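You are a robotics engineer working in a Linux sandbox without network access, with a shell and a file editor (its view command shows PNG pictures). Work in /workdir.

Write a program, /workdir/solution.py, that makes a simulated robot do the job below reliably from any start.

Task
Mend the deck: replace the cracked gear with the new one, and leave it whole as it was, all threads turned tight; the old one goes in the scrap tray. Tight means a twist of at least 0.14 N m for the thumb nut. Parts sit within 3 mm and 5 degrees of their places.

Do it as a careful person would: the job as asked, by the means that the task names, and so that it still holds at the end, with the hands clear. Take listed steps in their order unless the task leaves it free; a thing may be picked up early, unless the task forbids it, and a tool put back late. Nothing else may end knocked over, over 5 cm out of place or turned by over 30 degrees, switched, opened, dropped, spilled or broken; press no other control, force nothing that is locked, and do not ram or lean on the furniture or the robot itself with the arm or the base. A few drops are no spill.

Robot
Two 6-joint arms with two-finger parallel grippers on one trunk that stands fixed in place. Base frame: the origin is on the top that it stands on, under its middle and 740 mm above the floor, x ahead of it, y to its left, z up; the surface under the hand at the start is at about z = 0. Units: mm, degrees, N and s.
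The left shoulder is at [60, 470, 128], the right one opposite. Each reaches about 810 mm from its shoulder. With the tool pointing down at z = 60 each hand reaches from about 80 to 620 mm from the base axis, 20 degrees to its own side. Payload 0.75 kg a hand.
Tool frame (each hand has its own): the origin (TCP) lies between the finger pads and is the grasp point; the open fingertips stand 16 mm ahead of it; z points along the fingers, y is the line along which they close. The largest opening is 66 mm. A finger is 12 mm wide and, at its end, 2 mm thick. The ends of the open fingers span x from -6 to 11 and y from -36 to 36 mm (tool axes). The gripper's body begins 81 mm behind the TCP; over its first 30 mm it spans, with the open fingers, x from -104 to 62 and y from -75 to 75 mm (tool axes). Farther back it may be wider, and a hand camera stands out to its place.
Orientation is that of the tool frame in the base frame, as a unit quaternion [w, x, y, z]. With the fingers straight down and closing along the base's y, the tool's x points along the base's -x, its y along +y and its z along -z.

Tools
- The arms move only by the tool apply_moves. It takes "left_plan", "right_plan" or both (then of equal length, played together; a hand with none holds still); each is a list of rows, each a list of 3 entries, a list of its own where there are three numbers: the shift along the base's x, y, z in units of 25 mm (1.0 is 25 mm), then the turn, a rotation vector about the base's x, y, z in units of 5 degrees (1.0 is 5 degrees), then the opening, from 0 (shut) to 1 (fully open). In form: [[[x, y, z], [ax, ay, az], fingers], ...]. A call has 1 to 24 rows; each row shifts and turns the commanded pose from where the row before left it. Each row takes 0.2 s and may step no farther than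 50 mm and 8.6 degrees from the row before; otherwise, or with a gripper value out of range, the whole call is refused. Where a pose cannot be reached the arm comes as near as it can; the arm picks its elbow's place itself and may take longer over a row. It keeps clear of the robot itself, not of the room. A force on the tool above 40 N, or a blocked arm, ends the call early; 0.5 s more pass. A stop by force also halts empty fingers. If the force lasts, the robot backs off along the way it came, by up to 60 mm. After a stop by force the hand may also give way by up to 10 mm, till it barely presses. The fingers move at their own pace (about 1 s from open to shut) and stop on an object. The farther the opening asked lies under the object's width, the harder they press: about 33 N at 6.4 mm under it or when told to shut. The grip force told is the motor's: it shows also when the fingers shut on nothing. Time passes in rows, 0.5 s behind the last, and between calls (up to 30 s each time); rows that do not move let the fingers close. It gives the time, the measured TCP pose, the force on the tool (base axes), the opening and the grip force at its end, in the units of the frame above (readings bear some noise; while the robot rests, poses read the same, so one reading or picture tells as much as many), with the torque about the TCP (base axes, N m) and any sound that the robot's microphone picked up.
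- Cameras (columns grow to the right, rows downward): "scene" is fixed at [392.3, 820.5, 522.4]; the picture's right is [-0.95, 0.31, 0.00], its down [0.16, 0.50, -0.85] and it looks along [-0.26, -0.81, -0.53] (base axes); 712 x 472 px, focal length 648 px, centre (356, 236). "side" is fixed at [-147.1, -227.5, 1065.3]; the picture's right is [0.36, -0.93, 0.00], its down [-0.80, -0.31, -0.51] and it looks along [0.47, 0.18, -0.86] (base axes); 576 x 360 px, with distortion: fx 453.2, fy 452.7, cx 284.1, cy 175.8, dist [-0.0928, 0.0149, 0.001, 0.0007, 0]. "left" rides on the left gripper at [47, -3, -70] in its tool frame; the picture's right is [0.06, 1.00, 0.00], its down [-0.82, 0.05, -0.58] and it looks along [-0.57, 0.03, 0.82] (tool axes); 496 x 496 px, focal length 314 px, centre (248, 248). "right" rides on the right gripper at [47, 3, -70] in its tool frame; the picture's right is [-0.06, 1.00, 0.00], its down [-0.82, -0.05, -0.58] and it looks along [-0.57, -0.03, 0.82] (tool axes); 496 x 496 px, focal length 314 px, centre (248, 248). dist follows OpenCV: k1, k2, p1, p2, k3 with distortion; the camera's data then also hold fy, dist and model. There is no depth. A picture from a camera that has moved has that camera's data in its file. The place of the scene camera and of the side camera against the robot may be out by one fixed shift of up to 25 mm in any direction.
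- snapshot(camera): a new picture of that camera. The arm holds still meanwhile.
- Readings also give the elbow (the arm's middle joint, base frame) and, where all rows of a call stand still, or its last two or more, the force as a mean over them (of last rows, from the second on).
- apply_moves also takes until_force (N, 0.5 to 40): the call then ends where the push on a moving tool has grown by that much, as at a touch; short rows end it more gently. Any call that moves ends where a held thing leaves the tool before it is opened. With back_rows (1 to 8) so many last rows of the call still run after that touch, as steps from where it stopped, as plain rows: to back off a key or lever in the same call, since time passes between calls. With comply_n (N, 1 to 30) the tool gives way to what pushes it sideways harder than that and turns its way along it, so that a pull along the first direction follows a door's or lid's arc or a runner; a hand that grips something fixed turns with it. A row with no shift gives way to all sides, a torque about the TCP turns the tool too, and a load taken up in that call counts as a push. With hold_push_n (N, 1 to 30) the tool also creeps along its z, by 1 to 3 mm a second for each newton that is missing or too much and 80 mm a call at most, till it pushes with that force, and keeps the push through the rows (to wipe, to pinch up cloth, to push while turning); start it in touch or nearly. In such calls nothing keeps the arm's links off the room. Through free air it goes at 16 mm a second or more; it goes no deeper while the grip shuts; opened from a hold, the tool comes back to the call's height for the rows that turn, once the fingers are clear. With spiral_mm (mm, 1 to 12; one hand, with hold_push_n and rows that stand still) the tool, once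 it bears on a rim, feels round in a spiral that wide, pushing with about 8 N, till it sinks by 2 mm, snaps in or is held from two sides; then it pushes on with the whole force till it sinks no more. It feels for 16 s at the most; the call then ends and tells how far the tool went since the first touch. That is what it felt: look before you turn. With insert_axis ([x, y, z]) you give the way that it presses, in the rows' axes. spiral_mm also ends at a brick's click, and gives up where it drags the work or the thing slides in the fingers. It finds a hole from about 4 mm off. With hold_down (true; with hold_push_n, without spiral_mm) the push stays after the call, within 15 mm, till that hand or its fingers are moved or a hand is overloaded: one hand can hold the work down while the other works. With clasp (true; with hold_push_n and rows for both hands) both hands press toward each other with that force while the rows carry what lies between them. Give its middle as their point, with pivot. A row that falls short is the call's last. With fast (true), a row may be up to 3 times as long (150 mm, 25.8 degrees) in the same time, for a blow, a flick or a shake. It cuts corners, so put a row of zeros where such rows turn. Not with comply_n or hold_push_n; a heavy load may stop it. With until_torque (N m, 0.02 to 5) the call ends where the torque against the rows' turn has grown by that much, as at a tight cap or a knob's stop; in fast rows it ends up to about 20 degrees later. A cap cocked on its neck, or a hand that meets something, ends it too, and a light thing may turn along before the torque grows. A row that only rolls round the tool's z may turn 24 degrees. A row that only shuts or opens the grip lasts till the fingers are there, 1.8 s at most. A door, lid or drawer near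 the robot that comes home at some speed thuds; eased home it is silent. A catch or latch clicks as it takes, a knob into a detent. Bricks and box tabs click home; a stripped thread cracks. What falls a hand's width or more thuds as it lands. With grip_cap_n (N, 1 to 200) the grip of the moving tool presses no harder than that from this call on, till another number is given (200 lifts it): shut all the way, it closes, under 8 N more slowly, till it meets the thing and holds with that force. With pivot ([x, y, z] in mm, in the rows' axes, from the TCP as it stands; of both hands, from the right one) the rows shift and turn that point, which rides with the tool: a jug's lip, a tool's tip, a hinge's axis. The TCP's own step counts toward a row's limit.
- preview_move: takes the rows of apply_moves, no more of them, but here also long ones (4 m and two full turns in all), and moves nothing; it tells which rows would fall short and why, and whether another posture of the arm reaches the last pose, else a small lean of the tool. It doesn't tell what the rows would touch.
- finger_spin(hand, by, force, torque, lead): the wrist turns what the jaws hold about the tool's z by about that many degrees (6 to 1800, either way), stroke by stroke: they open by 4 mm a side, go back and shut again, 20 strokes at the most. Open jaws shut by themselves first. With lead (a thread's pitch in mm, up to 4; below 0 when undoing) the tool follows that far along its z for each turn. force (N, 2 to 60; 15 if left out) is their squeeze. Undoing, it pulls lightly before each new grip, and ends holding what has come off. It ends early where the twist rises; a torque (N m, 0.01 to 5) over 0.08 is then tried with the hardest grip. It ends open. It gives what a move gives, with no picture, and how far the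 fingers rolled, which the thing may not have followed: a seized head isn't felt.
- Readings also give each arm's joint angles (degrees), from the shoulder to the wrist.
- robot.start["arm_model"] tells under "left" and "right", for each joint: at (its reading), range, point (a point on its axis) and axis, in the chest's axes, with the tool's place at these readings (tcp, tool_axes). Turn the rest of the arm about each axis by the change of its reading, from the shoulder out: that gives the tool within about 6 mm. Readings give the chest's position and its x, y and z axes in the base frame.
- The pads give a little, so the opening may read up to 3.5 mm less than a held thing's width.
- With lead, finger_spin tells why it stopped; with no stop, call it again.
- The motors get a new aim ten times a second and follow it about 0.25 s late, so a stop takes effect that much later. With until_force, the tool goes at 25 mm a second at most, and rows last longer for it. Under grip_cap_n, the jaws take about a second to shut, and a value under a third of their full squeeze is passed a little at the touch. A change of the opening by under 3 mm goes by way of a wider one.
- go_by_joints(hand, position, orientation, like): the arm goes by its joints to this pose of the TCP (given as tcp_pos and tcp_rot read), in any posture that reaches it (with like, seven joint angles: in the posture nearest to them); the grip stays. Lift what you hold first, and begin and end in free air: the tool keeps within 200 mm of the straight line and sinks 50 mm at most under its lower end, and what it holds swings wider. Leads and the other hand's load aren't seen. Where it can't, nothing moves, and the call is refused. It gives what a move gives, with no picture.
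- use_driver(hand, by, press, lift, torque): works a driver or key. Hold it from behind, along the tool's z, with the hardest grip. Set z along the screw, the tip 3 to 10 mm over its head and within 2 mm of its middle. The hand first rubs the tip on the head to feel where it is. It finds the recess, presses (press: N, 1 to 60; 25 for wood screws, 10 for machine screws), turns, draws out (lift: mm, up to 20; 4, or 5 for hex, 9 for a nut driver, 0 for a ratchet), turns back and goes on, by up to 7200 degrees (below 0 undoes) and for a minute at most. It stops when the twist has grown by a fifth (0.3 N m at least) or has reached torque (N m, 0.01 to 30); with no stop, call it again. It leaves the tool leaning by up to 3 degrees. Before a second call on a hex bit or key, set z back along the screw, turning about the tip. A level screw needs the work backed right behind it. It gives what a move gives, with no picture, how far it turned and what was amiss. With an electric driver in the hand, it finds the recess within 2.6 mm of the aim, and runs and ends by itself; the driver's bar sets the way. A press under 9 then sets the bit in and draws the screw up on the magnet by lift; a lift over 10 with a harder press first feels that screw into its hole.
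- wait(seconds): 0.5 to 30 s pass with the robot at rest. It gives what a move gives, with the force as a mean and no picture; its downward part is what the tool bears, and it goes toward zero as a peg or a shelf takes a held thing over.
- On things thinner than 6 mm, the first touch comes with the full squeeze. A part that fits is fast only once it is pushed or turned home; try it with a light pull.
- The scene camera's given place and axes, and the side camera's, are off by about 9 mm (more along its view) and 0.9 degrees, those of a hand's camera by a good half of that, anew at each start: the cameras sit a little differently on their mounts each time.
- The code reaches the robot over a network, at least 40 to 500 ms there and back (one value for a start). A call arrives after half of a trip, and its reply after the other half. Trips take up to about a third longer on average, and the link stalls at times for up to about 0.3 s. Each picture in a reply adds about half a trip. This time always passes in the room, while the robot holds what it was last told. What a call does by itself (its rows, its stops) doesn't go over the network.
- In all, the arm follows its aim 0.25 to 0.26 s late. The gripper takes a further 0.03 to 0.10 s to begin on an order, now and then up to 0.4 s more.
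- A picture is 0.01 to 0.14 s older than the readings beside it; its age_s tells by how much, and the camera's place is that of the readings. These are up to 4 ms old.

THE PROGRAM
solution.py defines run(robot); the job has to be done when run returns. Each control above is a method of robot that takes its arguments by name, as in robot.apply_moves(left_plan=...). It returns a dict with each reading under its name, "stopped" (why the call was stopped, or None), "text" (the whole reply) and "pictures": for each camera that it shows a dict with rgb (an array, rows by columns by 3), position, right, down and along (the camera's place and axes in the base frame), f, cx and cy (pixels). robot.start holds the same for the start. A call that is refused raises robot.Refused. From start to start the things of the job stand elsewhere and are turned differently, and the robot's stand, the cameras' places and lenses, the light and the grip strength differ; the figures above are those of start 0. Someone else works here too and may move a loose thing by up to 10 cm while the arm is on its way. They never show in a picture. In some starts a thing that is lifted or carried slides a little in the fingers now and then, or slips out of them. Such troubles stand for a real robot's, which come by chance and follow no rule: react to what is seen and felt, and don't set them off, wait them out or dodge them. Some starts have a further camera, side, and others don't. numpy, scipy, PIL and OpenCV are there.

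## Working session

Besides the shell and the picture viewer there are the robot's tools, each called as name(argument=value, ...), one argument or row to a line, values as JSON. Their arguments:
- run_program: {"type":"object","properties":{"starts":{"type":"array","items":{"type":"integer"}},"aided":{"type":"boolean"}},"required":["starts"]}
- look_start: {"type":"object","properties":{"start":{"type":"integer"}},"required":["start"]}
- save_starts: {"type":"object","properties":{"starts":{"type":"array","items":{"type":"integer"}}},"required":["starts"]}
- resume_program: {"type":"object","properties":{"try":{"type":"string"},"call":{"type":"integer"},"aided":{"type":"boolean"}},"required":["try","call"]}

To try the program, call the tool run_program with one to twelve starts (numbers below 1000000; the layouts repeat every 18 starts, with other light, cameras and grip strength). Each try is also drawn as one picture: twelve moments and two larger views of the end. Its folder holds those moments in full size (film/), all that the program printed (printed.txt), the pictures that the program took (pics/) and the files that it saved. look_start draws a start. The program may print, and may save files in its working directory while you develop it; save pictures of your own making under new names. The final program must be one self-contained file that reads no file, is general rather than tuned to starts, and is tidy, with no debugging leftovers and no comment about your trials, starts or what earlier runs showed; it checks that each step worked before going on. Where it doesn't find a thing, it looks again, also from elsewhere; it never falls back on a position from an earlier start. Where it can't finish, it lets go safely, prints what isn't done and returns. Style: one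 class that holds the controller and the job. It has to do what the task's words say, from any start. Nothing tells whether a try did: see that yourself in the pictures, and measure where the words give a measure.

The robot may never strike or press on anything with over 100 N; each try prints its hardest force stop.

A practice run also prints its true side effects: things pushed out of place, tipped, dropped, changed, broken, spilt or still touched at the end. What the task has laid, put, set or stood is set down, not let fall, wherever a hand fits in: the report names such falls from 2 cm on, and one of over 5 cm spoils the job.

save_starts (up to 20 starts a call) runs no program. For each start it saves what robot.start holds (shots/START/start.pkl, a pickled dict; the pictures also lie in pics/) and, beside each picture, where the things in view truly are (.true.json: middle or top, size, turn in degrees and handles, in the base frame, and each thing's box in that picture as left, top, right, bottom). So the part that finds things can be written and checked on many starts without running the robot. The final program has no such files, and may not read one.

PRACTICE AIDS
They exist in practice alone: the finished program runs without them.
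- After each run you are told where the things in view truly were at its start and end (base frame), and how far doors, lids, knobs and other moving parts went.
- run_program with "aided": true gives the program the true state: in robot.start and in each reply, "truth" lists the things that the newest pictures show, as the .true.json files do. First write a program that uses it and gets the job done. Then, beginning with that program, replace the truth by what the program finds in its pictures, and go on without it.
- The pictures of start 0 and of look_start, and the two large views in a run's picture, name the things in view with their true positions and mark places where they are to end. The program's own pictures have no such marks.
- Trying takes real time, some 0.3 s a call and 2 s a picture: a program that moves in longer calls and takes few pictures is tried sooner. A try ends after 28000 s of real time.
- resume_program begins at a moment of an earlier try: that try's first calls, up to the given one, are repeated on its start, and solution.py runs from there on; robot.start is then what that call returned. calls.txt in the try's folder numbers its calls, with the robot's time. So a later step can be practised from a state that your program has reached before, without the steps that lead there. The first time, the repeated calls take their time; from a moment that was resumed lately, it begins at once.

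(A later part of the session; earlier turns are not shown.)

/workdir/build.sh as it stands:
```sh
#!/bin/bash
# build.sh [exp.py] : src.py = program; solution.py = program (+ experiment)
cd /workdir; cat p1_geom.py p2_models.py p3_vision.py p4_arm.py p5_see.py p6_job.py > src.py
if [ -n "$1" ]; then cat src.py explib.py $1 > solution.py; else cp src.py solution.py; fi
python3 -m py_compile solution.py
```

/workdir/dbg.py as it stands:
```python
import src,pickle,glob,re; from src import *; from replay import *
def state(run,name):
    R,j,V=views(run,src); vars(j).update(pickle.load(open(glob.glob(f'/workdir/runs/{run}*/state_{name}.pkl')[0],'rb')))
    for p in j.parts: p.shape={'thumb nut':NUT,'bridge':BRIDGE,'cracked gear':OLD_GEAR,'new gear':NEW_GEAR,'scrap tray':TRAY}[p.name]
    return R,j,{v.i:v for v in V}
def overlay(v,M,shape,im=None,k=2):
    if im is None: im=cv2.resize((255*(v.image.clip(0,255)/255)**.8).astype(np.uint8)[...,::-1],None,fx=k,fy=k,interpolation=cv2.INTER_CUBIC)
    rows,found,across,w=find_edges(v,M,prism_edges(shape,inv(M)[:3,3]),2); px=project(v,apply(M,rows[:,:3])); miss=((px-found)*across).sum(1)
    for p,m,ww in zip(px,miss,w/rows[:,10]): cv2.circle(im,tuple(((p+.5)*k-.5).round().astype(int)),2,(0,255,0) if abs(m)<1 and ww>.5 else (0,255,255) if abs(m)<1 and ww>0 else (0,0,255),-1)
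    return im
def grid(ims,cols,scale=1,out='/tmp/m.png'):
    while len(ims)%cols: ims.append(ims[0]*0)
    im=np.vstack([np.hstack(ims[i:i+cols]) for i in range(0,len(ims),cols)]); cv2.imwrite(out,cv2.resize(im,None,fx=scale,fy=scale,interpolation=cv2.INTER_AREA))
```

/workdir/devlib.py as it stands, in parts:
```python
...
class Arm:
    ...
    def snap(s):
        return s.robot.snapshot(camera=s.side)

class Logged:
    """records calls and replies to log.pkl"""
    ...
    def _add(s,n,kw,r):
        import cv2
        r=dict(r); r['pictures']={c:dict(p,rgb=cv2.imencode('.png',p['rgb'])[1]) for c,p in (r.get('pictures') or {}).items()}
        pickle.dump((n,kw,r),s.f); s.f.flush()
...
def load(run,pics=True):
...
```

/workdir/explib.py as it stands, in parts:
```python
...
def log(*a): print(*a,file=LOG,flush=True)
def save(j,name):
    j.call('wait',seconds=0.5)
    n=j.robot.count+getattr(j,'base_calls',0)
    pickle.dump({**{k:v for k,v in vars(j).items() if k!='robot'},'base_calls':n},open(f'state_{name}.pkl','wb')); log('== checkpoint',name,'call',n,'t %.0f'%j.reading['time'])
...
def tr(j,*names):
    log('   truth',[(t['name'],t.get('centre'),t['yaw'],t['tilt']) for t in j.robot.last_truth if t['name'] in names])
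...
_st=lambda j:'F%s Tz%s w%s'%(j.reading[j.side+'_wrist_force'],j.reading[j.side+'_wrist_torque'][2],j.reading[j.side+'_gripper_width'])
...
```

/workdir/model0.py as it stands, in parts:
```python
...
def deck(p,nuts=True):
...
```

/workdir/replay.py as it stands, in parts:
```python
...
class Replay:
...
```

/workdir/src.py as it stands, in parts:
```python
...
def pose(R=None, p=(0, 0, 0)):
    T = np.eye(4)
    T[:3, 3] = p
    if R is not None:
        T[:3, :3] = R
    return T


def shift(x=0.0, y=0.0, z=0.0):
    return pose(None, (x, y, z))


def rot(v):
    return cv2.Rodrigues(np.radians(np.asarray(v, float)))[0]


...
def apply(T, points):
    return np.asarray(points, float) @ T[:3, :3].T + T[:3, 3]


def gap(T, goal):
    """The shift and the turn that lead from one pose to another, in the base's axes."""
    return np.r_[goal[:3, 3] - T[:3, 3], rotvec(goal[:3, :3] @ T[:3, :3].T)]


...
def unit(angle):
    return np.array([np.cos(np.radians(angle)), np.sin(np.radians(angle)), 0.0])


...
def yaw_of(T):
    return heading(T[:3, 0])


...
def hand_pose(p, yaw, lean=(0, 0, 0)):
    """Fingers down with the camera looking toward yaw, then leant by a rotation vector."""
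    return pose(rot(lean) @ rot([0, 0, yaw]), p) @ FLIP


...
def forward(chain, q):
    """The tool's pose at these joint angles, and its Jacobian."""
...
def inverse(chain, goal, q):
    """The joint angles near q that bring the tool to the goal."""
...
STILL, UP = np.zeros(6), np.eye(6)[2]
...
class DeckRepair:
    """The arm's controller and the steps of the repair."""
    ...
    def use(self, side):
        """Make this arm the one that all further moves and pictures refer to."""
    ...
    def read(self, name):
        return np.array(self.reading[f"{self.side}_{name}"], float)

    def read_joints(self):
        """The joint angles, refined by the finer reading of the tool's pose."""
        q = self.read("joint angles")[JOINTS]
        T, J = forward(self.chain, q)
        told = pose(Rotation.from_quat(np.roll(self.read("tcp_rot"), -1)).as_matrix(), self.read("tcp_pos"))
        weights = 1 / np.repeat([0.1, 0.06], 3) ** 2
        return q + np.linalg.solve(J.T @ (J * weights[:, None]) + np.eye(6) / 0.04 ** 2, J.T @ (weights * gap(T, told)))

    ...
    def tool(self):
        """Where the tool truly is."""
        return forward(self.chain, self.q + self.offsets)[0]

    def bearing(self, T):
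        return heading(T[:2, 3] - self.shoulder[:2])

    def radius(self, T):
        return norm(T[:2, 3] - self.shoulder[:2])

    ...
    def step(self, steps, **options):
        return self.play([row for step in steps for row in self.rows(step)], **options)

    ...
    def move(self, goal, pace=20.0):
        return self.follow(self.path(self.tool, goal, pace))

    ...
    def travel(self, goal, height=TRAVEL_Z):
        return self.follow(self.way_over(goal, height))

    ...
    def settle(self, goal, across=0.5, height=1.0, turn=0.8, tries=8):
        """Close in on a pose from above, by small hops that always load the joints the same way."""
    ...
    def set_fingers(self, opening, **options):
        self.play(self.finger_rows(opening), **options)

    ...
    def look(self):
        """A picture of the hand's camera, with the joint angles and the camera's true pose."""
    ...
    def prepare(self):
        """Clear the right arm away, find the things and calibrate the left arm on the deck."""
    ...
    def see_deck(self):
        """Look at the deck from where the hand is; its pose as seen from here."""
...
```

View /workdir/runs/019_start17/film.png

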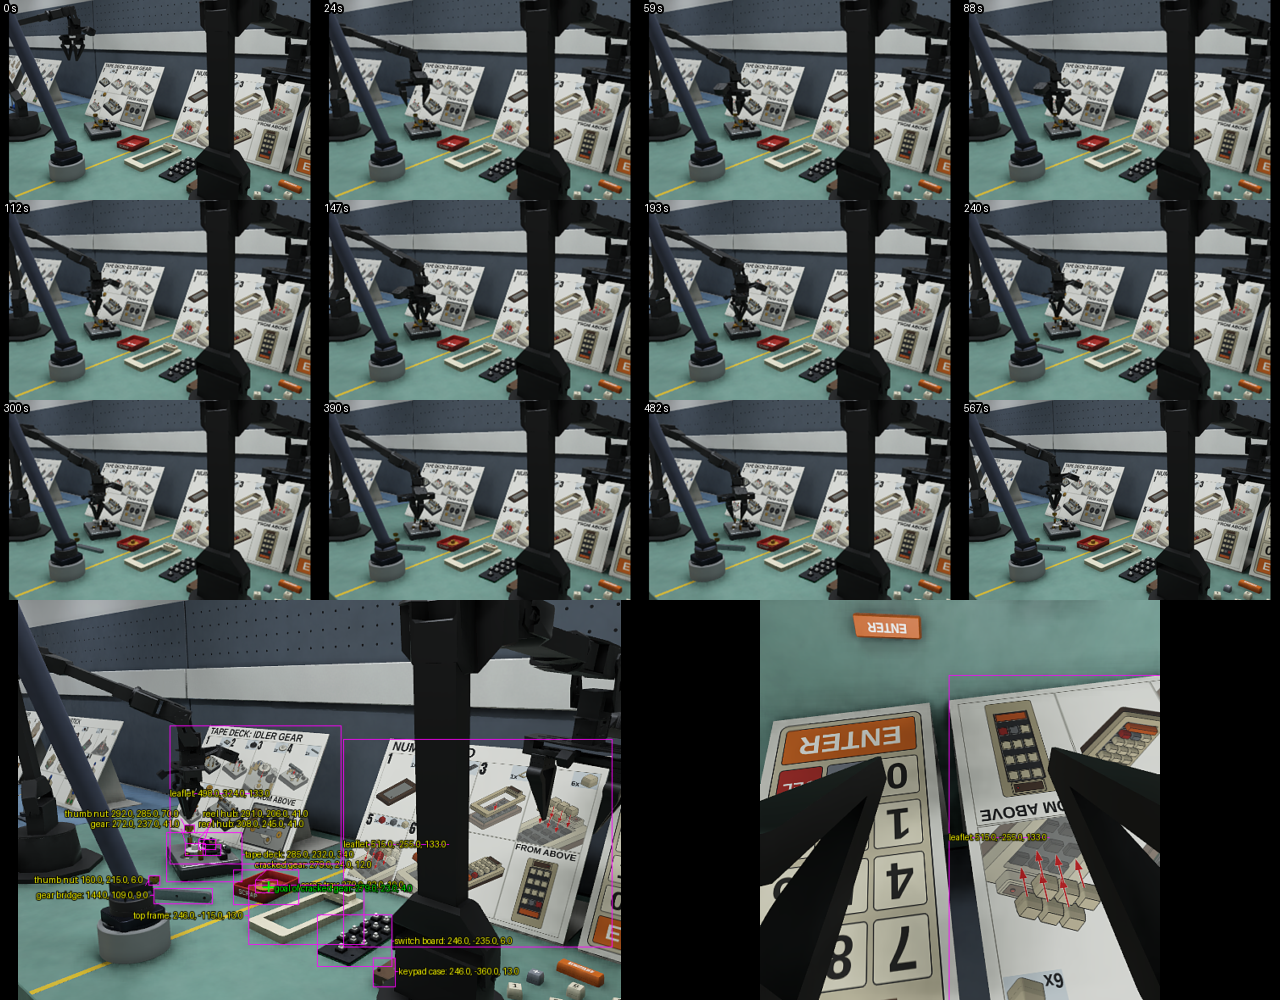

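```bash
cd /workdir
grep -v "hand_over\|can_reach\|locate\|fit_deck" runs/019_start17/trace.txt | cut -c1-230 | sed 's/the commanded pose.*//' | grep -n "checkpoint bridgein" -A62 | cut -c1-200 | tail -54
```

```text
110- 307 t489 follow [1] -> True to [185.8  272.59 112.   -57.49] miss [ 0.52 -1.39  0.77 -0.53 -0.15  0.02] F[0.6, 0.8, 0.7] Tz-0.02 w37.1
111- 308 t490 follow [4] -> True to [185.8  272.59  46.06 -57.49] miss [ 1.15 -1.48  0.7  -0.49 -0.35  0.08] F[0.4, -0.3, 2.1] Tz0.01 w37.1
112- 310 t491 follow [1] -> True to [185.27 273.48  25.63 -57.49] miss [ 0.05 -0.56 -0.26 -0.14 -0.04 -0.  ] F[0.4, -0.6, 0.8] Tz0.02 w37.1
113- 313 t494 settle [185.44 273.2   21.03 -57.49] 0.80 -> True n2 miss [-0.37 -0.49 -0.09 -0.01  0.05 -0.08]
114- 314 t496 set_fingers 0 -> None [185.97 273.74  20.69]F[-0.4, 1.9, 6.6] Tz0.01 w18.9 g33.0
115- 315 t497 follow [2] -> True to [185.97 273.74  35.69 -57.5 ] miss [ 0.42 -0.15 -0.37  0.18 -0.07  0.09] F[0.8, -0.4, -2.3] Tz-0.02 w19.6
116- 316 t497 see_held view -> True [  -0.79   -0.17  -18.49   -0.18   -0.07 -122.5 ]
117-== checkpoint nutup call 317 t 498
118- 318 t500 follow [9] -> True to [291.32 283.13 112.   -23.39] miss [ 0.39 -0.58  0.67 -0.09 -0.14  0.01] F[-1.6, 1.5, -1.6] Tz0.0 w18.9
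119- 319 t500 see_held view -> False [  -0.79   -0.17  -18.49   -0.18   -0.07 -122.5 ]
120- 320 t502 follow [2] -> True to [291.28 283.23  93.46 -23.39] miss [-0.76  0.36 -1.44  0.11  0.22  0.06] F[0.4, 0.8, 2.3] Tz0.01 w18.9
121- 321 t502 see_held view -> False [  -0.79   -0.17  -18.49   -0.18   -0.07 -122.5 ]
122- 324 t507 settle [291.48 283.2   87.98 -23.39] 0.40 1.20 0.30 -> True n3 miss [-0.16 -0.06 -0.07 -0.21 -0.27 -0.18]
123-   !! stopped in row 4 (left hand): the force on the tool changed by as much as was asked; 
124-TRIAL thumb nut (0, 0, 0) from [-52.14   0.02  69.57  -0.35  -0.01 -32.37] to [-52.43  -0.67  68.09  -0.37   0.01 -32.38] False F[0.4, -0.5, -0.8] Tz-0.01 w18.9
125- 326 t509 follow [2] -> True to [291.48 283.2   93.48 -23.39] miss [ 0.56 -0.66  0.04 -0.12 -0.15  0.32] F[0.1, -1.1, -1.4] Tz-0.02 w18.9
126- 327 t509 see_held view -> True [  -0.3    -0.2   -18.28   -0.19   -0.06 -122.5 ]
127- 328 t511 follow [1] -> True to [290.67 282.58  93.43 -23.39] miss [-0.16 -1.07 -0.97 -0.12  0.01 -0.15] F[2.1, -2.1, -0.3] Tz0.05 w18.9
128- 329 t511 see_held view -> True [  -0.32   -0.22  -18.26   -0.22   -0.06 -122.5 ]
129- 333 t517 settle [290.76 282.83  87.88 -23.39] 0.40 1.20 0.30 -> True n4 miss [ 0.19  0.06 -0.01 -0.22 -0.1   0.04]
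130-   !! stopped in row 5 (left hand): the force on the tool changed by as much as was asked; 
131-TRIAL thumb nut (0.8, 0, 0) from [-51.12  -0.2   69.51  -0.22   0.1  -32.61] to [-51.84  -0.45  66.08  -0.19   0.15 -32.46] False F[-0.6, 0.2, 0.3] Tz-0.03 w18.9
132- 335 t520 follow [3] -> True to [290.76 282.83  93.38 -23.39] miss [ 0.71  0.1   0.73 -0.06 -0.12 -0.06] F[0.5, 0.6, -2.1] Tz0.01 w18.9
133- 336 t520 see_held view -> True [  -1.22    0.08  -18.47   -0.21   -0.09 -122.5 ]
134- 337 t521 follow [1] -> True to [291.36 282.82  93.28 -23.39] miss [-0.04  0.09 -1.    0.01  0.01  0.06] F[-0.8, 1.0, -1.4] Tz-0.01 w18.9
135- 338 t521 see_held view -> True [  -1.19    0.09  -18.5    -0.21   -0.11 -122.5 ]
136- 344 t531 settle [291.44 282.75  88.01 -23.39] 0.40 1.20 0.30 -> True n6 miss [-0.29  0.2   0.16 -0.14 -0.23  0.04]
137-TRIAL thumb nut (0, 1.2, 0) from [-51.94   1.45  69.34  -0.28  -0.04 -33.17] to [-52.     4.62  66.67   0.79   0.04 -33.07] True F[-1.0, 1.7, 14.3] Tz-0.02 w18.9
138- 346 t534 follow [3] -> True to [291.44 282.75  93.51 -23.39] miss [ 1.15 -0.94  6.99 -0.22 -0.23 -0.19] F[4.0, -2.7, -1.3] Tz0.0 w18.9
139- 347 t534 see_held view -> False [  -1.19    0.09  -18.5    -0.21   -0.11 -122.5 ]
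140- 348 t535 follow [1] -> True to [290.74 284.85  93.54 -23.39] miss [ 3.25 -1.42  2.02 -0.53 -0.86  0.02] F[0.2, -0.6, -1.5] Tz-0.02 w18.9
141- 349 t535 see_held view -> False [  -1.19    0.09  -18.5    -0.21   -0.11 -122.5 ]
142- 353 t541 settle [290.91 284.64  88.23 -23.39] 0.40 1.20 0.30 -> True n4 miss [-0.37  0.01  0.52 -0.21  0.16  0.12]
143-   !! stopped in row 5 (left hand): the force on the tool changed by as much as was asked; 
144-TRIAL thumb nut (-1.6, 0, 0) from [-53.82   0.37  68.98  -0.01   0.26 -33.22] to [-53.02   2.22  66.79   0.64   0.26 -33.25] False F[0.2, 1.0, 3.1] Tz-0.05 w18.9
145- 355 t544 follow [3] -> True to [290.91 284.64  93.73 -23.39] miss [ 0.66 -0.42  1.52 -0.29 -0.01  0.19] F[0.0, -0.1, -1.2] Tz0.0 w18.9
146- 356 t544 see_held view -> False [  -1.19    0.09  -18.5    -0.21   -0.11 -122.5 ]
147- 357 t546 follow [1] -> True to [288.43 283.9   93.56 -23.39] miss [-0.7   0.25 -1.06  0.38 -0.09 -0.16] F[1.4, -2.4, -1.0] Tz-0.01 w18.9
148- 358 t546 see_held view -> False [  -1.19    0.09  -18.5    -0.21   -0.11 -122.5 ]
149- 361 t550 settle [288.5  284.02  87.85 -23.39] 0.40 1.20 0.30 -> True n3 miss [ 0.24  0.17 -1.01  0.24  0.22 -0.05]
150-   !! stopped in row 5 (left hand): the force on the tool changed by as much as was asked; 
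151-TRIAL thumb nut (0, -2, 0) from [-51.7   -2.05  70.5    0.33  -0.05 -33.09] to [-51.82   0.59  66.87   0.85  -0.05 -32.94] False F[-1.7, 0.5, 4.7] Tz-0.02 w18.9
152- 363 t554 follow [3] -> True to [288.5  284.02  93.35 -23.39] miss [-0.25 -0.6   1.78  0.08  0.03 -0.21] F[0.5, 0.1, -2.8] Tz-0.01 w18.9
153- 364 t554 see_held view -> False [  -1.19    0.09  -18.5    -0.21   -0.11 -122.5 ]
154- 365 t555 follow [1] -> True to [290.21 283.28  93.54 -23.39] miss [ 0.17 -0.52  0.25 -0.28  0.03  0.2 ] F[-1.3, 1.6, -0.2] Tz0.02 w18.9
155- 366 t555 see_held view -> False [  -1.19    0.09  -18.5    -0.21   -0.11 -122.5 ]
156- 370 t562 settle [290.07 283.54  87.87 -23.39] 0.40 1.20 0.30 -> True n4 miss [ 0.1   0.14 -0.09  0.03 -0.2  -0.13]
157-   !! stopped in row 5 (left hand): the force on the tool changed by as much as was asked; 
158-TRIAL thumb nut (0, 0, 0) from [-51.79  -0.09  69.59  -0.13  -0.15 -32.98] to [-51.33   1.91  67.04   0.64  -0.11 -32.93] False F[-0.3, 0.6, 3.8] Tz0.02 w18.9
159-   !! stopped in row 1 (left hand): the force on the tool passed its limit at 40 N (the readings are from after the stop); 
160- 372 t564 set_fingers 28.80 -> None [291.14 283.15  85.37]F[0.1, 0.3, -1.0] Tz-0.04 w22.8 g0.2
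161- 373 t566 follow [3] -> True to [291.14 283.15 112.   -23.38] miss [ 0.32 -0.25  2.05 -0.27 -0.07 -0.03] F[1.3, 0.3, -1.9] Tz0.04 w28.7
162-   truth [('thumb nut', [292.0, 285.0, 70.0], 40.0, 0), ('thumb nut', [160.0, 215.0, 6.0], 15.0, 0)]
163-== checkpoint nutin call 375 t 567
```

```bash
cd /workdir && cat replay.py | head -30; cat > an26.py <<'E'
from dbg import *
import devlib
L=devlib.load('019_start17')
pics=[(i,e[2]['pictures']['left']) for i,e in enumerate(L) if e[0]=='snapshot']
ims=[]
for i,p in pics[-15:]:
    im=p['rgb'][130:330,150:350,::-1]; im=(255*(im/255)**.7).astype(np.uint8)
    im=cv2.resize(im,None,fx=1.5,fy=1.5,interpolation=cv2.INTER_CUBIC); cv2.putText(im,str(i+151),(5,20),0,.6,(0,255,255),2); ims.append(im)
grid(ims,5)
E
python3 an26.py
```

```text
"""replays a logged run: robot whose calls return the logged replies in order"""
from devlib import *
class Replay:
    def __init__(s,run):
        s.log=load(run); s.start=s.log[0][2]; s.i=0
    def __getattr__(s,n):
        def g(**kw):
            s.i+=1
            while s.log[s.i][0]=='note': s.i+=1
            assert s.log[s.i][0]==n,(s.i,n,s.log[s.i][0]); return s.log[s.i][2]
        return g
def views(run,src,side='left'):
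    """a controller and all hand views in a run, with log index"""
    R=Replay(run); j=src.DeckRepair(R); j.use(side); out=[]
    for i,(n,kw,r) in enumerate(R.log):
        if n=='snapshot' and kw['camera']==side:
            R.i=i-1; v=j.look(); v.i=i; out.append(v)
        elif side+'_tcp_pos' in r: j.reading=r; j.q=j.read_joints()
    return R,j,out
```

View /tmp/m.png

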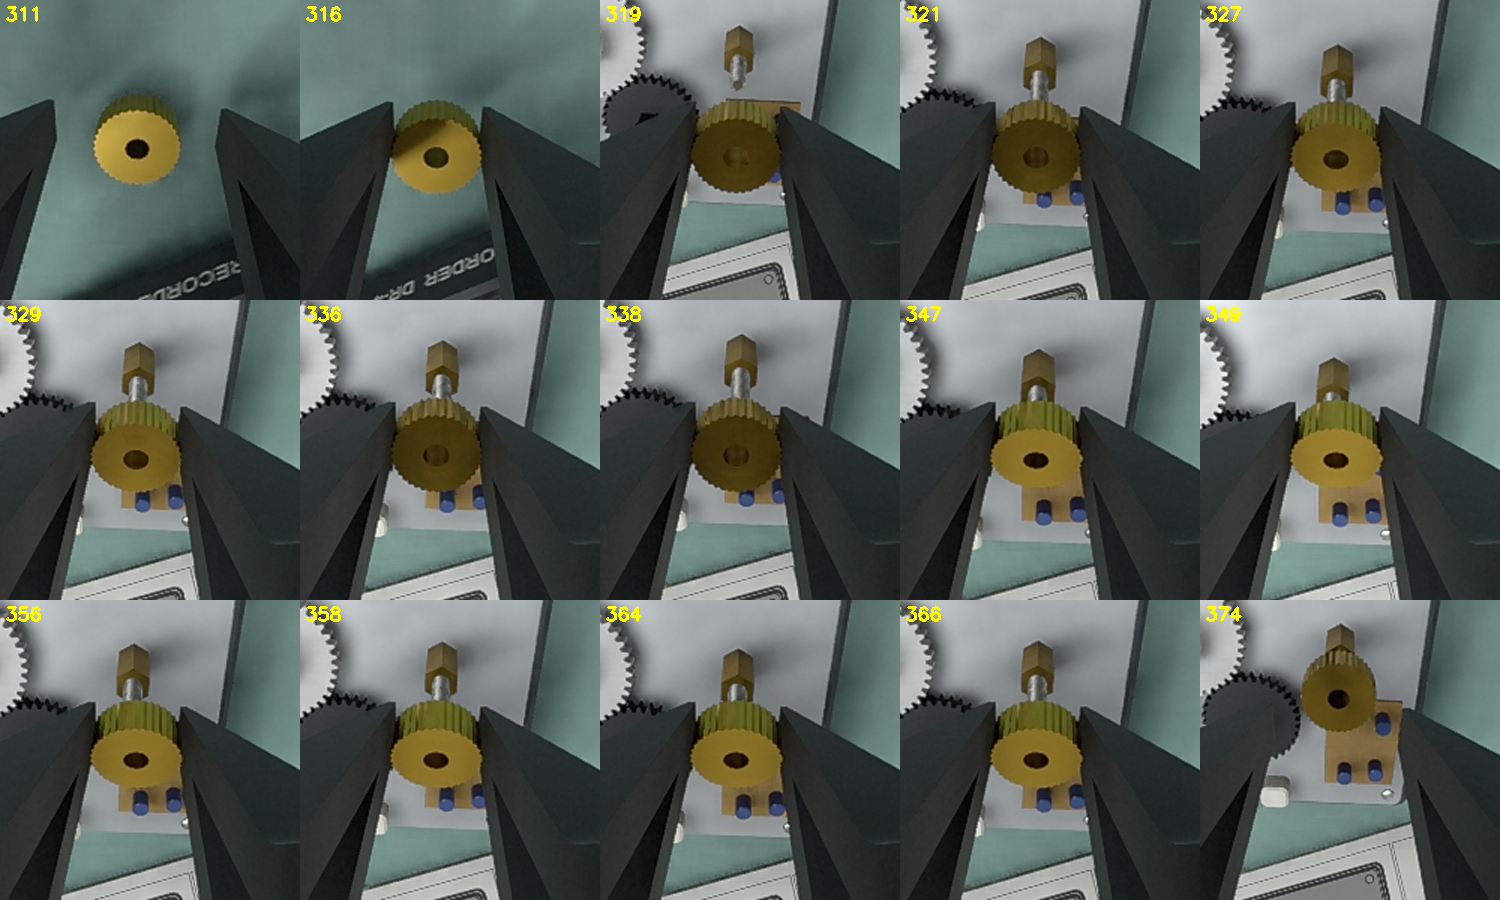

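```bash
cd /workdir && cat > an27.py <<'E'
import src,sys; from src import *; from replay import *
def data(run):
    R=Replay.__new__(Replay); R.log=load(run,False); R.start=R.log[0][2]; j=DeckRepair(R); j.use('left')
    C=j.tool.copy(); out=[]; qc=j.q.copy()
    for n,kw,r in R.log[1:]:
        if n!='apply_moves' or 'left_plan' not in kw: continue
        for s,w,g in kw['left_plan']: C=pose(rot(np.array(w)*5)@C[:3,:3],C[:3,3]+np.array(s)*25)
        j.reading=r; j.q=j.read_joints()
        if r['stopped'] or 'out of reach' in r['text']: break
        qc=inverse(j.chain,C,j.q); T,J=forward(j.chain,j.q)
        W=np.r_[r['left_wrist_force'],r['left_wrist_torque']]
        Jm=np.vstack([np.degrees(J[:3])/1000,J[3:]])
        out.append(np.r_[qc-j.q,Jm.T@W,J[2],j.radius(T),j.q])
    return np.array(out)
if __name__=='__main__':
  for run in ('018_start17','018_start4','018_start2','018_start12','018_start13','018_start6'):
    D=data(run); s=run+' n%d '%len(D)
    for k in range(6):
        A=np.c_[-D[:,6+k],D[:,12+k],np.ones(len(D))]; c=np.linalg.lstsq(A,D[:,k],rcond=None)[0]; e=D[:,k]-A@c
        s+='\n   j%d deg/Nm %.2f sag %.3f c %.2f  sd %.2f -> %.2f  tau sd %.2f'%(k,c[0],c[1],c[2],D[:,k].std(),e.std(),D[:,6+k].std())
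    print(s)
E
python3 an27.py
```

```text
018_start17 n97 
   j0 deg/Nm -0.03 sag 0.000 c 0.28  sd 0.37 -> 0.37  tau sd 0.17
   j1 deg/Nm 0.37 sag 0.104 c 0.81  sd 0.70 -> 0.61  tau sd 0.88
   j2 deg/Nm 0.14 sag 0.162 c 0.29  sd 0.67 -> 0.66  tau sd 0.70
   j3 deg/Nm 0.68 sag -3.940 c -0.35  sd 0.41 -> 0.40  tau sd 0.09
   j4 deg/Nm -0.12 sag 0.166 c -0.39  sd 0.65 -> 0.65  tau sd 0.30
   j5 deg/Nm 0.28 sag 1022.517 c 0.34  sd 0.47 -> 0.47  tau sd 0.02
018_start4 n109 
   j0 deg/Nm -0.04 sag 0.000 c 0.32  sd 0.30 -> 0.30  tau sd 0.24
   j1 deg/Nm 0.36 sag 0.083 c 0.31  sd 0.78 -> 0.64  tau sd 1.20
   j2 deg/Nm -0.10 sag 0.484 c 2.22  sd 0.84 -> 0.82  tau sd 0.87
   j3 deg/Nm 0.37 sag -1.454 c -0.37  sd 0.58 -> 0.58  tau sd 0.10
   j4 deg/Nm 0.04 sag -0.357 c -0.51  sd 0.88 -> 0.88  tau sd 0.47
   j5 deg/Nm -3.20 sag 2558.712 c 0.20  sd 0.52 -> 0.41  tau sd 0.02
018_start2 n94 
   j0 deg/Nm 0.36 sag 0.000 c -0.03  sd 0.47 -> 0.47  tau sd 0.14
   j1 deg/Nm 0.21 sag 0.062 c 0.02  sd 0.58 -> 0.54  tau sd 0.99
   j2 deg/Nm 0.22 sag -0.302 c -1.31  sd 0.59 -> 0.57  tau sd 0.67
   j3 deg/Nm -0.88 sag 3.887 c -0.28  sd 0.69 -> 0.68  tau sd 0.09
   j4 deg/Nm -0.59 sag 0.330 c -0.46  sd 0.77 -> 0.75  tau sd 0.26
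   j5 deg/Nm 2.50 sag 183783.448 c -0.07  sd 0.79 -> 0.59  tau sd 0.02
018_start12 n82 
   j0 deg/Nm -0.09 sag 0.000 c 0.28  sd 0.32 -> 0.32  tau sd 0.22
   j1 deg/Nm 0.31 sag 0.216 c 1.03  sd 0.69 -> 0.58  tau sd 0.95
   j2 deg/Nm 0.06 sag -0.245 c -0.85  sd 0.66 -> 0.65  tau sd 0.67
   j3 deg/Nm 0.95 sag -7.636 c -0.49  sd 0.46 -> 0.44  tau sd 0.09
   j4 deg/Nm 0.10 sag 0.268 c -0.84  sd 0.91 -> 0.91  tau sd 0.34
   j5 deg/Nm 0.99 sag -1624.274 c 0.46  sd 0.50 -> 0.49  tau sd 0.02
018_start13 n76 
   j0 deg/Nm -0.07 sag 0.000 c 0.41  sd 0.57 -> 0.57  tau sd 0.12
   j1 deg/Nm 0.34 sag 0.056 c 0.32  sd 0.56 -> 0.48  tau sd 0.84
   j2 deg/Nm 0.23 sag -0.219 c -0.79  sd 0.49 -> 0.46  tau sd 0.72
   j3 deg/Nm 0.84 sag 0.602 c -0.12  sd 0.74 -> 0.74  tau sd 0.09
   j4 deg/Nm 0.05 sag 0.627 c -0.75  sd 0.59 -> 0.58  tau sd 0.29
   j5 deg/Nm -6.15 sag 6162.684 c 0.52  sd 0.88 -> 0.67  tau sd 0.02
018_start6 n84 
   j0 deg/Nm 0.25 sag 0.000 c 0.40  sd 0.30 -> 0.30  tau sd 0.23
   j1 deg/Nm 0.21 sag 0.197 c 0.94  sd 0.85 -> 0.76  tau sd 1.01
   j2 deg/Nm -0.05 sag -0.912 c -3.78  sd 1.16 -> 1.13  tau sd 1.06
   j3 deg/Nm -0.50 sag -7.390 c -1.04  sd 0.46 -> 0.43  tau sd 0.09
   j4 deg/Nm 0.60 sag 0.783 c -1.56  sd 1.34 -> 1.28  tau sd 0.68
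   j5 deg/Nm -1.99 sag -1159.731 c 0.42  sd 0.48 -> 0.48  tau sd 0.02
```

```bash
cd /workdir && cat > exp11.py <<'E'
def tau(j):
    T,J=forward(j.chain,j.q); W=np.r_[j.read('wrist_force'),j.read('wrist_torque')]
    return np.vstack([np.degrees(J[:3])/1000,J[3:]]).T@W
def run(robot):
    robot=Logged(robot); j=DeckRepair(robot)
    j.prepare(); save(j,'setup')
    j.opening=j.bridge.width+11
    hand=lambda deck: hand_pose(apply(deck@j.bridge.seat,[0,0,j.bridge.grip_z]),yaw_of(deck))
    j.travel(hand(j.deck)); j.move(shift(z=10)@hand(j.see_deck())); j.settle(hand(j.see_deck()),1.0,1.5)
    j.set_fingers(0); save(j,'gripped')
    q0=j.q.copy(); cur=np.zeros(6); D=[]
    for k,d in enumerate((0.5,1.2,1.0,1.5,1.5,1.5)):
        for s in (1,-1,0):
            new=np.eye(6)[k]*d*s
            j.step([gap(forward(j.chain,q0+cur)[0],forward(j.chain,q0+new)[0]),STILL,STILL,STILL]); cur=new
            D.append(np.r_[cur,j.q-q0,tau(j)]); log('K',k,s,'dq',j.q-q0,'tau',tau(j),j.read('wrist_force'))
    np.save('D.npy',np.array(D))
    for k in range(7):
        if not j.step([2*UP,STILL,STILL,STILL]): break
        log('lift',2*k+2,j.tool[:3,3],_st(j),j.read('wrist_torque')); 
        if j.read('wrist_force')[2]<-20: break
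    j.look(); tr(j,'tape deck')
    way=unit(j.bearing(j.deck))*(3 if j.radius(j.deck)<300 else -3)
    for k in range(4):
        if not j.step([np.r_[way,0,0,0]]*3+[STILL,STILL]): break
        log('slide',9*k+9,j.tool[:3,3],_st(j),j.read('wrist_torque'))
    j.look(); tr(j,'tape deck')
E
./build.sh exp11.py
```

```text
(no output)
```

run_program(
  starts=[0,6,12],
  aided=true,
)

```text
start 0: the program ran to its end; ended at 87 s after 64 calls; force stops 0; side effects: none; picture: runs/020_start0/film.png
truly, at the start (base frame, mm): tape deck middle [109.0, 300.0, 34.0], turned -86.0 degrees; reel hub middle [124.0, 322.0, 41.0], turned -86.0 degrees; reel hub middle [126.0, 280.0, 41.0], turned -86.0 degrees; gear middle [361.0, 340.0, 8.0], turned 158.0 degrees; gear bridge middle [95.0, 299.0, 55.0], turned -86.0 degrees; thumb nut middle [91.0, 351.0, 65.0], turned -86.0 degrees; thumb nut middle [99.0, 247.0, 65.0], turned -86.0 degrees; cracked gear middle [95.0, 299.0, 41.0], turned -86.0 degrees; scrap tray top [144.0, 92.0, 4.0], turned 124.0 degrees; leaflet middle [509.0, 228.0, 133.0], turned -90.0 degrees; leaflet middle [515.0, -255.0, 133.0], turned -90.0 degrees; keypad case middle [246.0, -360.0, 13.0], turned -90.0 degrees; switch board middle [246.0, -235.0, 6.0], turned -87.0 degrees
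truly, at the end (base frame, mm): tape deck middle [111.0, 285.0, 34.0], turned -86.0 degrees; reel hub middle [125.0, 308.0, 41.0], turned -86.0 degrees; reel hub middle [128.0, 265.0, 41.0], turned -87.0 degrees; gear middle [361.0, 340.0, 8.0], turned 158.0 degrees; gear bridge middle [97.0, 285.0, 55.0], turned -86.0 degrees; thumb nut middle [94.0, 337.0, 65.0], turned -86.0 degrees; thumb nut middle [100.0, 233.0, 65.0], turned -86.0 degrees; cracked gear middle [97.0, 285.0, 41.0], turned -86.0 degrees; scrap tray top [144.0, 92.0, 4.0], turned 124.0 degrees; scrap tray middle [144.0, 92.0, 10.0], turned 124.0 degrees; leaflet middle [515.0, -255.0, 133.0], turned -90.0 degrees; keypad case middle [246.0, -360.0, 13.0], turned -90.0 degrees; switch board middle [246.0, -235.0, 6.0], turned -87.0 degrees; leaflet middle [509.0, 228.0, 133.0], turned -90.0 degrees; top frame middle [246.0, -115.0, 13.0], turned -92.0 degrees

start 6: the program ran to its end; ended at 113 s after 69 calls; force stops 0; side effects: td bridge is still touched; picture: runs/020_start6/film.png
truly, at the start (base frame, mm): tape deck middle [406.0, 32.0, 34.0], turned -113.0 degrees; reel hub middle [429.0, 45.0, 41.0], turned -113.0 degrees; reel hub middle [413.0, 6.0, 41.0], turned -113.0 degrees; gear middle [364.0, 222.0, 8.0], turned 120.0 degrees; gear bridge middle [393.0, 37.0, 55.0], turned -113.0 degrees; thumb nut middle [413.0, 85.0, 65.0], turned -113.0 degrees; thumb nut middle [373.0, -11.0, 65.0], turned -113.0 degrees; cracked gear middle [393.0, 37.0, 41.0], turned -113.0 degrees; scrap tray top [198.0, 27.0, 4.0], turned -74.0 degrees; scrap tray middle [198.0, 27.0, 10.0], turned -74.0 degrees; top frame middle [346.0, -265.0, 13.0], turned -92.0 degrees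; leaflet middle [631.0, 85.0, 133.0], turned -91.0 degrees; switch board middle [346.0, -385.0, 6.0], turned -87.0 degrees
truly, at the end (base frame, mm): tape deck middle [385.0, 58.0, 34.0], turned -113.0 degrees; reel hub middle [408.0, 71.0, 41.0], turned -113.0 degrees; reel hub middle [391.0, 32.0, 41.0], turned -113.0 degrees; gear middle [364.0, 222.0, 8.0], turned 120.0 degrees; gear bridge middle [372.0, 63.0, 55.0], turned -113.0 degrees; thumb nut middle [392.0, 111.0, 65.0], turned -113.0 degrees; thumb nut middle [352.0, 16.0, 65.0], turned -113.0 degrees; cracked gear middle [372.0, 63.0, 41.0], turned -113.0 degrees; scrap tray top [198.0, 27.0, 4.0], turned -74.0 degrees; scrap tray middle [198.0, 27.0, 10.0], turned -74.0 degrees; leaflet middle [631.0, 85.0, 133.0], turned -91.0 degrees; keypad case middle [346.0, -510.0, 13.0], turned -90.0 degrees; switch board middle [346.0, -385.0, 6.0], turned -87.0 degrees; top frame middle [346.0, -265.0, 13.0], turned -92.0 degrees; leaflet middle [615.0, -405.0, 133.0], turned -90.0 degrees

start 12: the program ran to its end; ended at 89 s after 63 calls; force stops 0; side effects: td bridge is still touched; picture: runs/020_start12/film.png
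truly, at the start (base frame, mm): tape deck middle [304.0, 123.0, 34.0], turned -90.0 degrees; reel hub middle [320.0, 145.0, 41.0], turned -90.0 degrees; reel hub middle [320.0, 102.0, 41.0], turned -90.0 degrees; gear middle [477.0, 151.0, 8.0], turned 171.0 degrees; gear bridge middle [290.0, 123.0, 55.0], turned -90.0 degrees; thumb nut middle [289.0, 175.0, 65.0], turned -90.0 degrees; thumb nut middle [290.0, 71.0, 65.0], turned -90.0 degrees; cracked gear middle [290.0, 123.0, 41.0], turned -90.0 degrees; scrap tray top [436.0, -102.0, 4.0], turned -96.0 degrees; scrap tray middle [436.0, -102.0, 10.0], turned -96.0 degrees; top frame middle [346.0, -265.0, 13.0], turned -92.0 degrees; leaflet middle [623.0, 78.0, 133.0], turned -89.0 degrees; switch board middle [346.0, -385.0, 6.0], turned -87.0 degrees
truly, at the end (base frame, mm): tape deck middle [282.0, 155.0, 34.0], turned -91.0 degrees; reel hub middle [298.0, 175.0, 41.0], turned -91.0 degrees; reel hub middle [297.0, 133.0, 41.0], turned -91.0 degrees; gear middle [477.0, 151.0, 8.0], turned 171.0 degrees; gear bridge middle [268.0, 155.0, 55.0], turned -91.0 degrees; thumb nut middle [269.0, 207.0, 65.0], turned -91.0 degrees; thumb nut middle [267.0, 103.0, 65.0], turned -91.0 degrees; cracked gear middle [268.0, 155.0, 41.0], turned -91.0 degrees; scrap tray top [436.0, -102.0, 4.0], turned -96.0 degrees; keypad case middle [346.0, -510.0, 13.0], turned -90.0 degrees; scrap tray middle [436.0, -102.0, 10.0], turned -96.0 degrees; switch board middle [346.0, -385.0, 6.0], turned -87.0 degrees; top frame middle [346.0, -265.0, 13.0], turned -92.0 degrees; leaflet middle [623.0, 78.0, 133.0], turned -89.0 degrees; leaflet middle [615.0, -405.0, 133.0], turned -90.0 degrees
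```

```bash
cd /workdir && python3 - <<'E'
import numpy as np
np.set_printoptions(precision=2,suppress=True,linewidth=200)
for s in (0,6,12):
    D=np.load(f'runs/020_start{s}/D.npy'); o=[]
    for k in range(6):
        e=D[:,k]-D[:,6+k]; A=np.c_[e,np.ones(len(e))]; c=np.linalg.lstsq(A,D[:,12+k],rcond=None)[0]
        o.append('%.3f(%.2f/%.2f)'%(c[0],(D[:,12+k]-A@c).std(),D[:,12+k].std()))
    print(s,'Nm/deg',*o)
E
for s in 0 12 6; do grep "^lift\|^slide\|truth\|set_fingers\|!!" runs/020_start$s/trace.txt | cut -c1-140; done;  grep "^K" runs/020_start12/trace.txt | cut -c1-150
```

```text
0 Nm/deg -0.816(0.18/0.26) -2.119(0.65/1.05) -5.076(0.87/1.72) -0.981(0.12/0.39) -2.039(0.56/1.13) -0.131(0.04/0.08)
6 Nm/deg -0.483(0.27/0.29) -2.686(1.87/2.16) -3.657(1.27/1.68) -0.450(0.14/0.18) -1.458(0.65/0.98) -0.121(0.03/0.07)
12 Nm/deg -0.883(0.28/0.35) -2.927(1.01/1.57) -3.510(0.87/1.23) -0.698(0.17/0.24) -1.577(0.40/0.88) -0.131(0.03/0.08)
  32 t45 set_fingers 0 -> None [100.59 300.09  68.46]F[-0.1, -0.1, 6.7] Tz-0.03 w17.3 g32.9
lift 2 [ 99.91 301.22  67.86] F[0.8, -1.8, -0.1] Tz-0.08 w17.3 [ 0.04 -0.14 -0.08]
lift 4 [ 99.34 302.85  68.03] F[0.5, -1.9, -11.6] Tz-0.08 w17.3 [-0.22 -0.1  -0.08]
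lift 6 [ 99.2  303.5   68.11] F[-0.3, -0.4, -12.6] Tz-0.04 w17.3 [-0.17 -0.02 -0.04]
lift 8 [ 98.6  305.51  68.43] F[0.4, -2.4, -15.3] Tz-0.09 w17.3 [-0.15  0.03 -0.09]
lift 10 [ 98.65 305.73  69.19] F[1.0, -4.4, -16.1] Tz-0.13 w17.3 [-0.2   0.04 -0.13]
lift 12 [ 98.2  306.24  71.08] F[1.0, -3.7, -18.3] Tz-0.13 w17.3 [-0.22  0.07 -0.13]
lift 14 [ 98.17 306.4   72.34] F[1.2, -2.9, -17.8] Tz-0.15 w17.3 [-0.26  0.03 -0.15]
   truth [('tape deck', [106.0, 306.0, 37.0], -88.0, 2)]
slide 9 [ 99.36 301.38  71.7 ] F[-0.8, 4.2, -15.4] Tz-0.05 w17.3 [ 0.08  0.1  -0.05]
slide 18 [101.22 292.9   72.71] F[-1.6, 4.5, -16.1] Tz-0.09 w17.3 [-0.02  0.07 -0.09]
slide 27 [105.   276.33  79.03] F[-0.9, 1.7, -0.4] Tz0.03 w0.0 [0.04 0.08 0.03]
   !! stopped in row 1 (left hand): the held thing left the tool; the commanded pose is now the measured one ['stopped in row 1 (left hand):
   truth [('tape deck', [111.0, 285.0, 34.0], -86.0, 0)]
  31 t46 set_fingers 0 -> None [291.75 122.94  68.55]F[-0.5, -0.7, 7.4] Tz0.06 w17.1 g33.0
lift 2 [291.66 123.03  68.31] F[0.5, -1.1, 2.8] Tz0.03 w17.1 [-0.02  0.04  0.03]
lift 4 [291.66 123.12  68.27] F[0.7, -1.6, -1.4] Tz0.02 w17.1 [-0.16 -0.02  0.02]
lift 6 [291.66 123.12  68.27] F[2.6, -3.6, -5.1] Tz0.03 w17.1 [-0.27 -0.1   0.03]
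lift 8 [290.93 124.24  68.32] F[2.1, -1.9, -8.1] Tz-0.01 w17.1 [-0.28 -0.08 -0.01]
lift 10 [289.36 126.12  68.32] F[0.1, 0.1, -9.1] Tz-0.12 w17.1 [-0.17 -0.15 -0.12]
lift 12 [288.53 127.14  68.65] F[-0.1, 1.9, -11.1] Tz-0.06 w17.1 [-0.17 -0.06 -0.06]
lift 14 [288.17 127.78  68.8 ] F[-0.4, 2.0, -13.0] Tz-0.04 w17.1 [-0.18 -0.05 -0.04]
   truth [('tape deck', [300.0, 128.0, 34.0], -90.0, 0)]
slide 9 [286.7  129.71  68.34] F[5.5, -8.1, -6.1] Tz-0.08 w17.1 [-0.01  0.03 -0.08]
slide 18 [281.1  137.86  68.59] F[5.6, -7.3, -7.5] Tz-0.12 w17.1 [ 0.   -0.01 -0.12]
slide 27 [275.8  145.93  68.87] F[4.7, -7.3, -7.9] Tz-0.1 w17.1 [-0.02  0.01 -0.1 ]
slide 36 [270.28 154.21  69.07] F[4.6, -7.0, -8.4] Tz-0.09 w17.1 [ 0.03 -0.02 -0.09]
   truth [('tape deck', [282.0, 154.0, 34.0], -91.0, 0)]
  37 t63 set_fingers 0 -> None [390.99  33.59  67.14]F[-2.1, 2.2, 1.5] Tz0.01 w17.2 g33.6
lift 2 [391.01  33.67  67.09] F[-0.3, -0.3, 2.9] Tz-0.06 w17.2 [-0.12  0.05 -0.06]
lift 4 [390.99  33.71  67.07] F[-0.3, 1.1, -1.2] Tz-0.06 w17.2 [-0.17 -0.02 -0.06]
lift 6 [391.01  33.68  67.05] F[0.5, -0.6, -2.1] Tz-0.07 w17.2 [-0.21 -0.04 -0.07]
lift 8 [390.63  34.11  67.14] F[0.6, -0.4, -6.0] Tz-0.08 w17.2 [-0.25 -0.12 -0.08]
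lift 10 [390.66  34.05  67.15] F[0.8, -0.9, -6.0] Tz-0.06 w17.2 [-0.23 -0.12 -0.06]
lift 12 [388.97  36.06  67.61] F[-2.2, 3.4, -8.7] Tz-0.04 w17.2 [-0.22 -0.09 -0.04]
lift 14 [389.18  35.84  67.9 ] F[-2.2, 3.9, -10.5] Tz0.02 w17.2 [-0.2  -0.17  0.02]
   truth [('tape deck', [404.0, 34.0, 34.0], -113.0, 0)]
slide 9 [387.02  38.14  67.32] F[8.4, -10.9, -1.2] Tz-0.06 w17.2 [ 0.    0.02 -0.06]
slide 18 [381.32  45.44  67.43] F[7.8, -11.8, -3.1] Tz-0.03 w17.2 [ 0.01 -0.01 -0.03]
slide 27 [376.07  52.51  67.38] F[8.1, -11.1, -2.6] Tz-0.05 w17.2 [ 0.03  0.04 -0.05]
slide 36 [370.09  60.22  67.69] F[7.0, -9.6, -2.6] Tz-0.08 w17.2 [ 0.08 -0.04 -0.08]
   truth [('tape deck', [385.0, 58.0, 34.0], -113.0, 0)]
K 0 1 dq [-0.   -0.02  0.02  0.   -0.02 -0.  ] tau [-0.25 -2.52 -1.22 -0.07  0.32  0.01] [-0.3  1.5  6.3]
K 0 -1 dq [ 0.01  0.02 -0.04 -0.03  0.03  0.01] tau [ 0.15 -0.86 -0.64  0.04 -0.19 -0.03] [-0.2 -0.2  1.6]
K 0 0 dq [ 0.01  0.04 -0.07 -0.03  0.09  0.01] tau [ 0.17 -1.87 -0.83  0.1   0.25  0.06] [-1.2  0.8  4.6]
K 1 1 dq [ 0.02  0.04 -0.08 -0.02  0.09  0.01] tau [ 0.05 -6.59 -2.84 -0.03  1.1   0.01] [-2.8  3.9 16.7]
K 1 -1 dq [-0.    0.01  0.    0.   -0.01  0.  ] tau [ 0.55 -0.14 -1.34  0.18 -0.71 -0.02] [ 1.5 -4.5  0.2]
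K 1 0 dq [-0.   -0.04  0.05  0.   -0.07  0.  ] tau [-0.39 -3.75 -2.14 -0.11  0.38  0.03] [0.3 1.1 9.6]
K 2 1 dq [ 0.01 -0.27  0.43 -0.02 -0.59  0.01] tau [-0.16 -5.24 -5.   -0.08 -0.96  0.02] [ 3.5 -4.6 12.2]
K 2 -1 dq [ 0.01  0.2  -0.29 -0.01  0.39  0.01] tau [-0.18 -1.51  0.72 -0.13  1.25  0.02] [-2.9  5.   4.6]
K 2 0 dq [ 0.    0.18 -0.28 -0.02  0.37  0.  ] tau [ 0.07 -2.74 -1.5  -0.02  0.31  0.02] [-0.6  0.5  7. ]
K 3 1 dq [-0.48  0.18 -0.24  1.    0.32 -0.59] tau [-0.92 -3.66 -1.73 -0.72  0.57 -0.13] [1.  3.1 9.4]
K 3 -1 dq [ 0.33  0.16 -0.2  -0.73  0.26  0.61] tau [ 0.47 -1.64 -1.3   0.48 -0.1   0.13] [-0.7 -1.6  4. ]
K 3 0 dq [ 0.25  0.15 -0.2  -0.53  0.27  0.42] tau [-0.06 -2.73 -1.95 -0.19  0.01 -0.01] [ 0.6 -0.6  6.8]
K 4 1 dq [ 0.01  0.14 -0.17 -0.03  0.3  -0.11] tau [-0.24 -0.89 -3.18 -0.31 -2.03 -0.04] [ 5.4 -6.8  0.2]
K 4 -1 dq [ 0.01  0.01  0.05 -0.02 -0.06  0.01] tau [ 0.47 -4.32  0.07  0.23  2.24  0.01] [-6.3  7.3 12.4]
K 4 0 dq [ 0.01 -0.04  0.11 -0.03 -0.13  0.01] tau [-0.06 -3.03 -2.06  0.01  0.08  0.01] [ 0.4 -0.4  7.6]
K 5 1 dq [ 0.04 -0.03  0.11 -0.1  -0.11  0.09] tau [ 0.04 -2.55 -1.86 -0.07 -0.04 -0.14] [ 0.7 -0.6  6.3]
K 5 -1 dq [ 0.05  0.01  0.05 -0.1  -0.06  0.03] tau [-0.11 -1.52 -0.87  0.14 -0.01  0.21] [-0.5  0.3  3.4]
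K 5 0 dq [ 0.05  0.01  0.05 -0.1  -0.06  0.03] tau [ 0.39 -2.89 -2.19  0.2  -0.1   0.02] [-0.1 -1.6  7.1]
```

```bash
cd /workdir
cat > an28.py <<'E'
from dbg import *
import devlib
L=devlib.load('019_start17')
P={i+151:e[2]['pictures']['left'] for i,e in enumerate(L) if e[0]=='snapshot'}
ims=[]
for i in (212,217,223,226):
    im=P[i]['rgb'][...,::-1]; im=(255*(im/255)**.7).astype(np.uint8)
    im=cv2.resize(im[:400,120:380],None,fx=1.6,fy=1.6,interpolation=cv2.INTER_CUBIC) if i<226 else cv2.resize(im[:400,:260],None,fx=1.6,fy=1.6); cv2.putText(im,str(i),(5,20),0,.6,(0,255,255),2); ims.append(im)
grid(ims,4)
E
python3 an28.py
```

```text
(no output)
```

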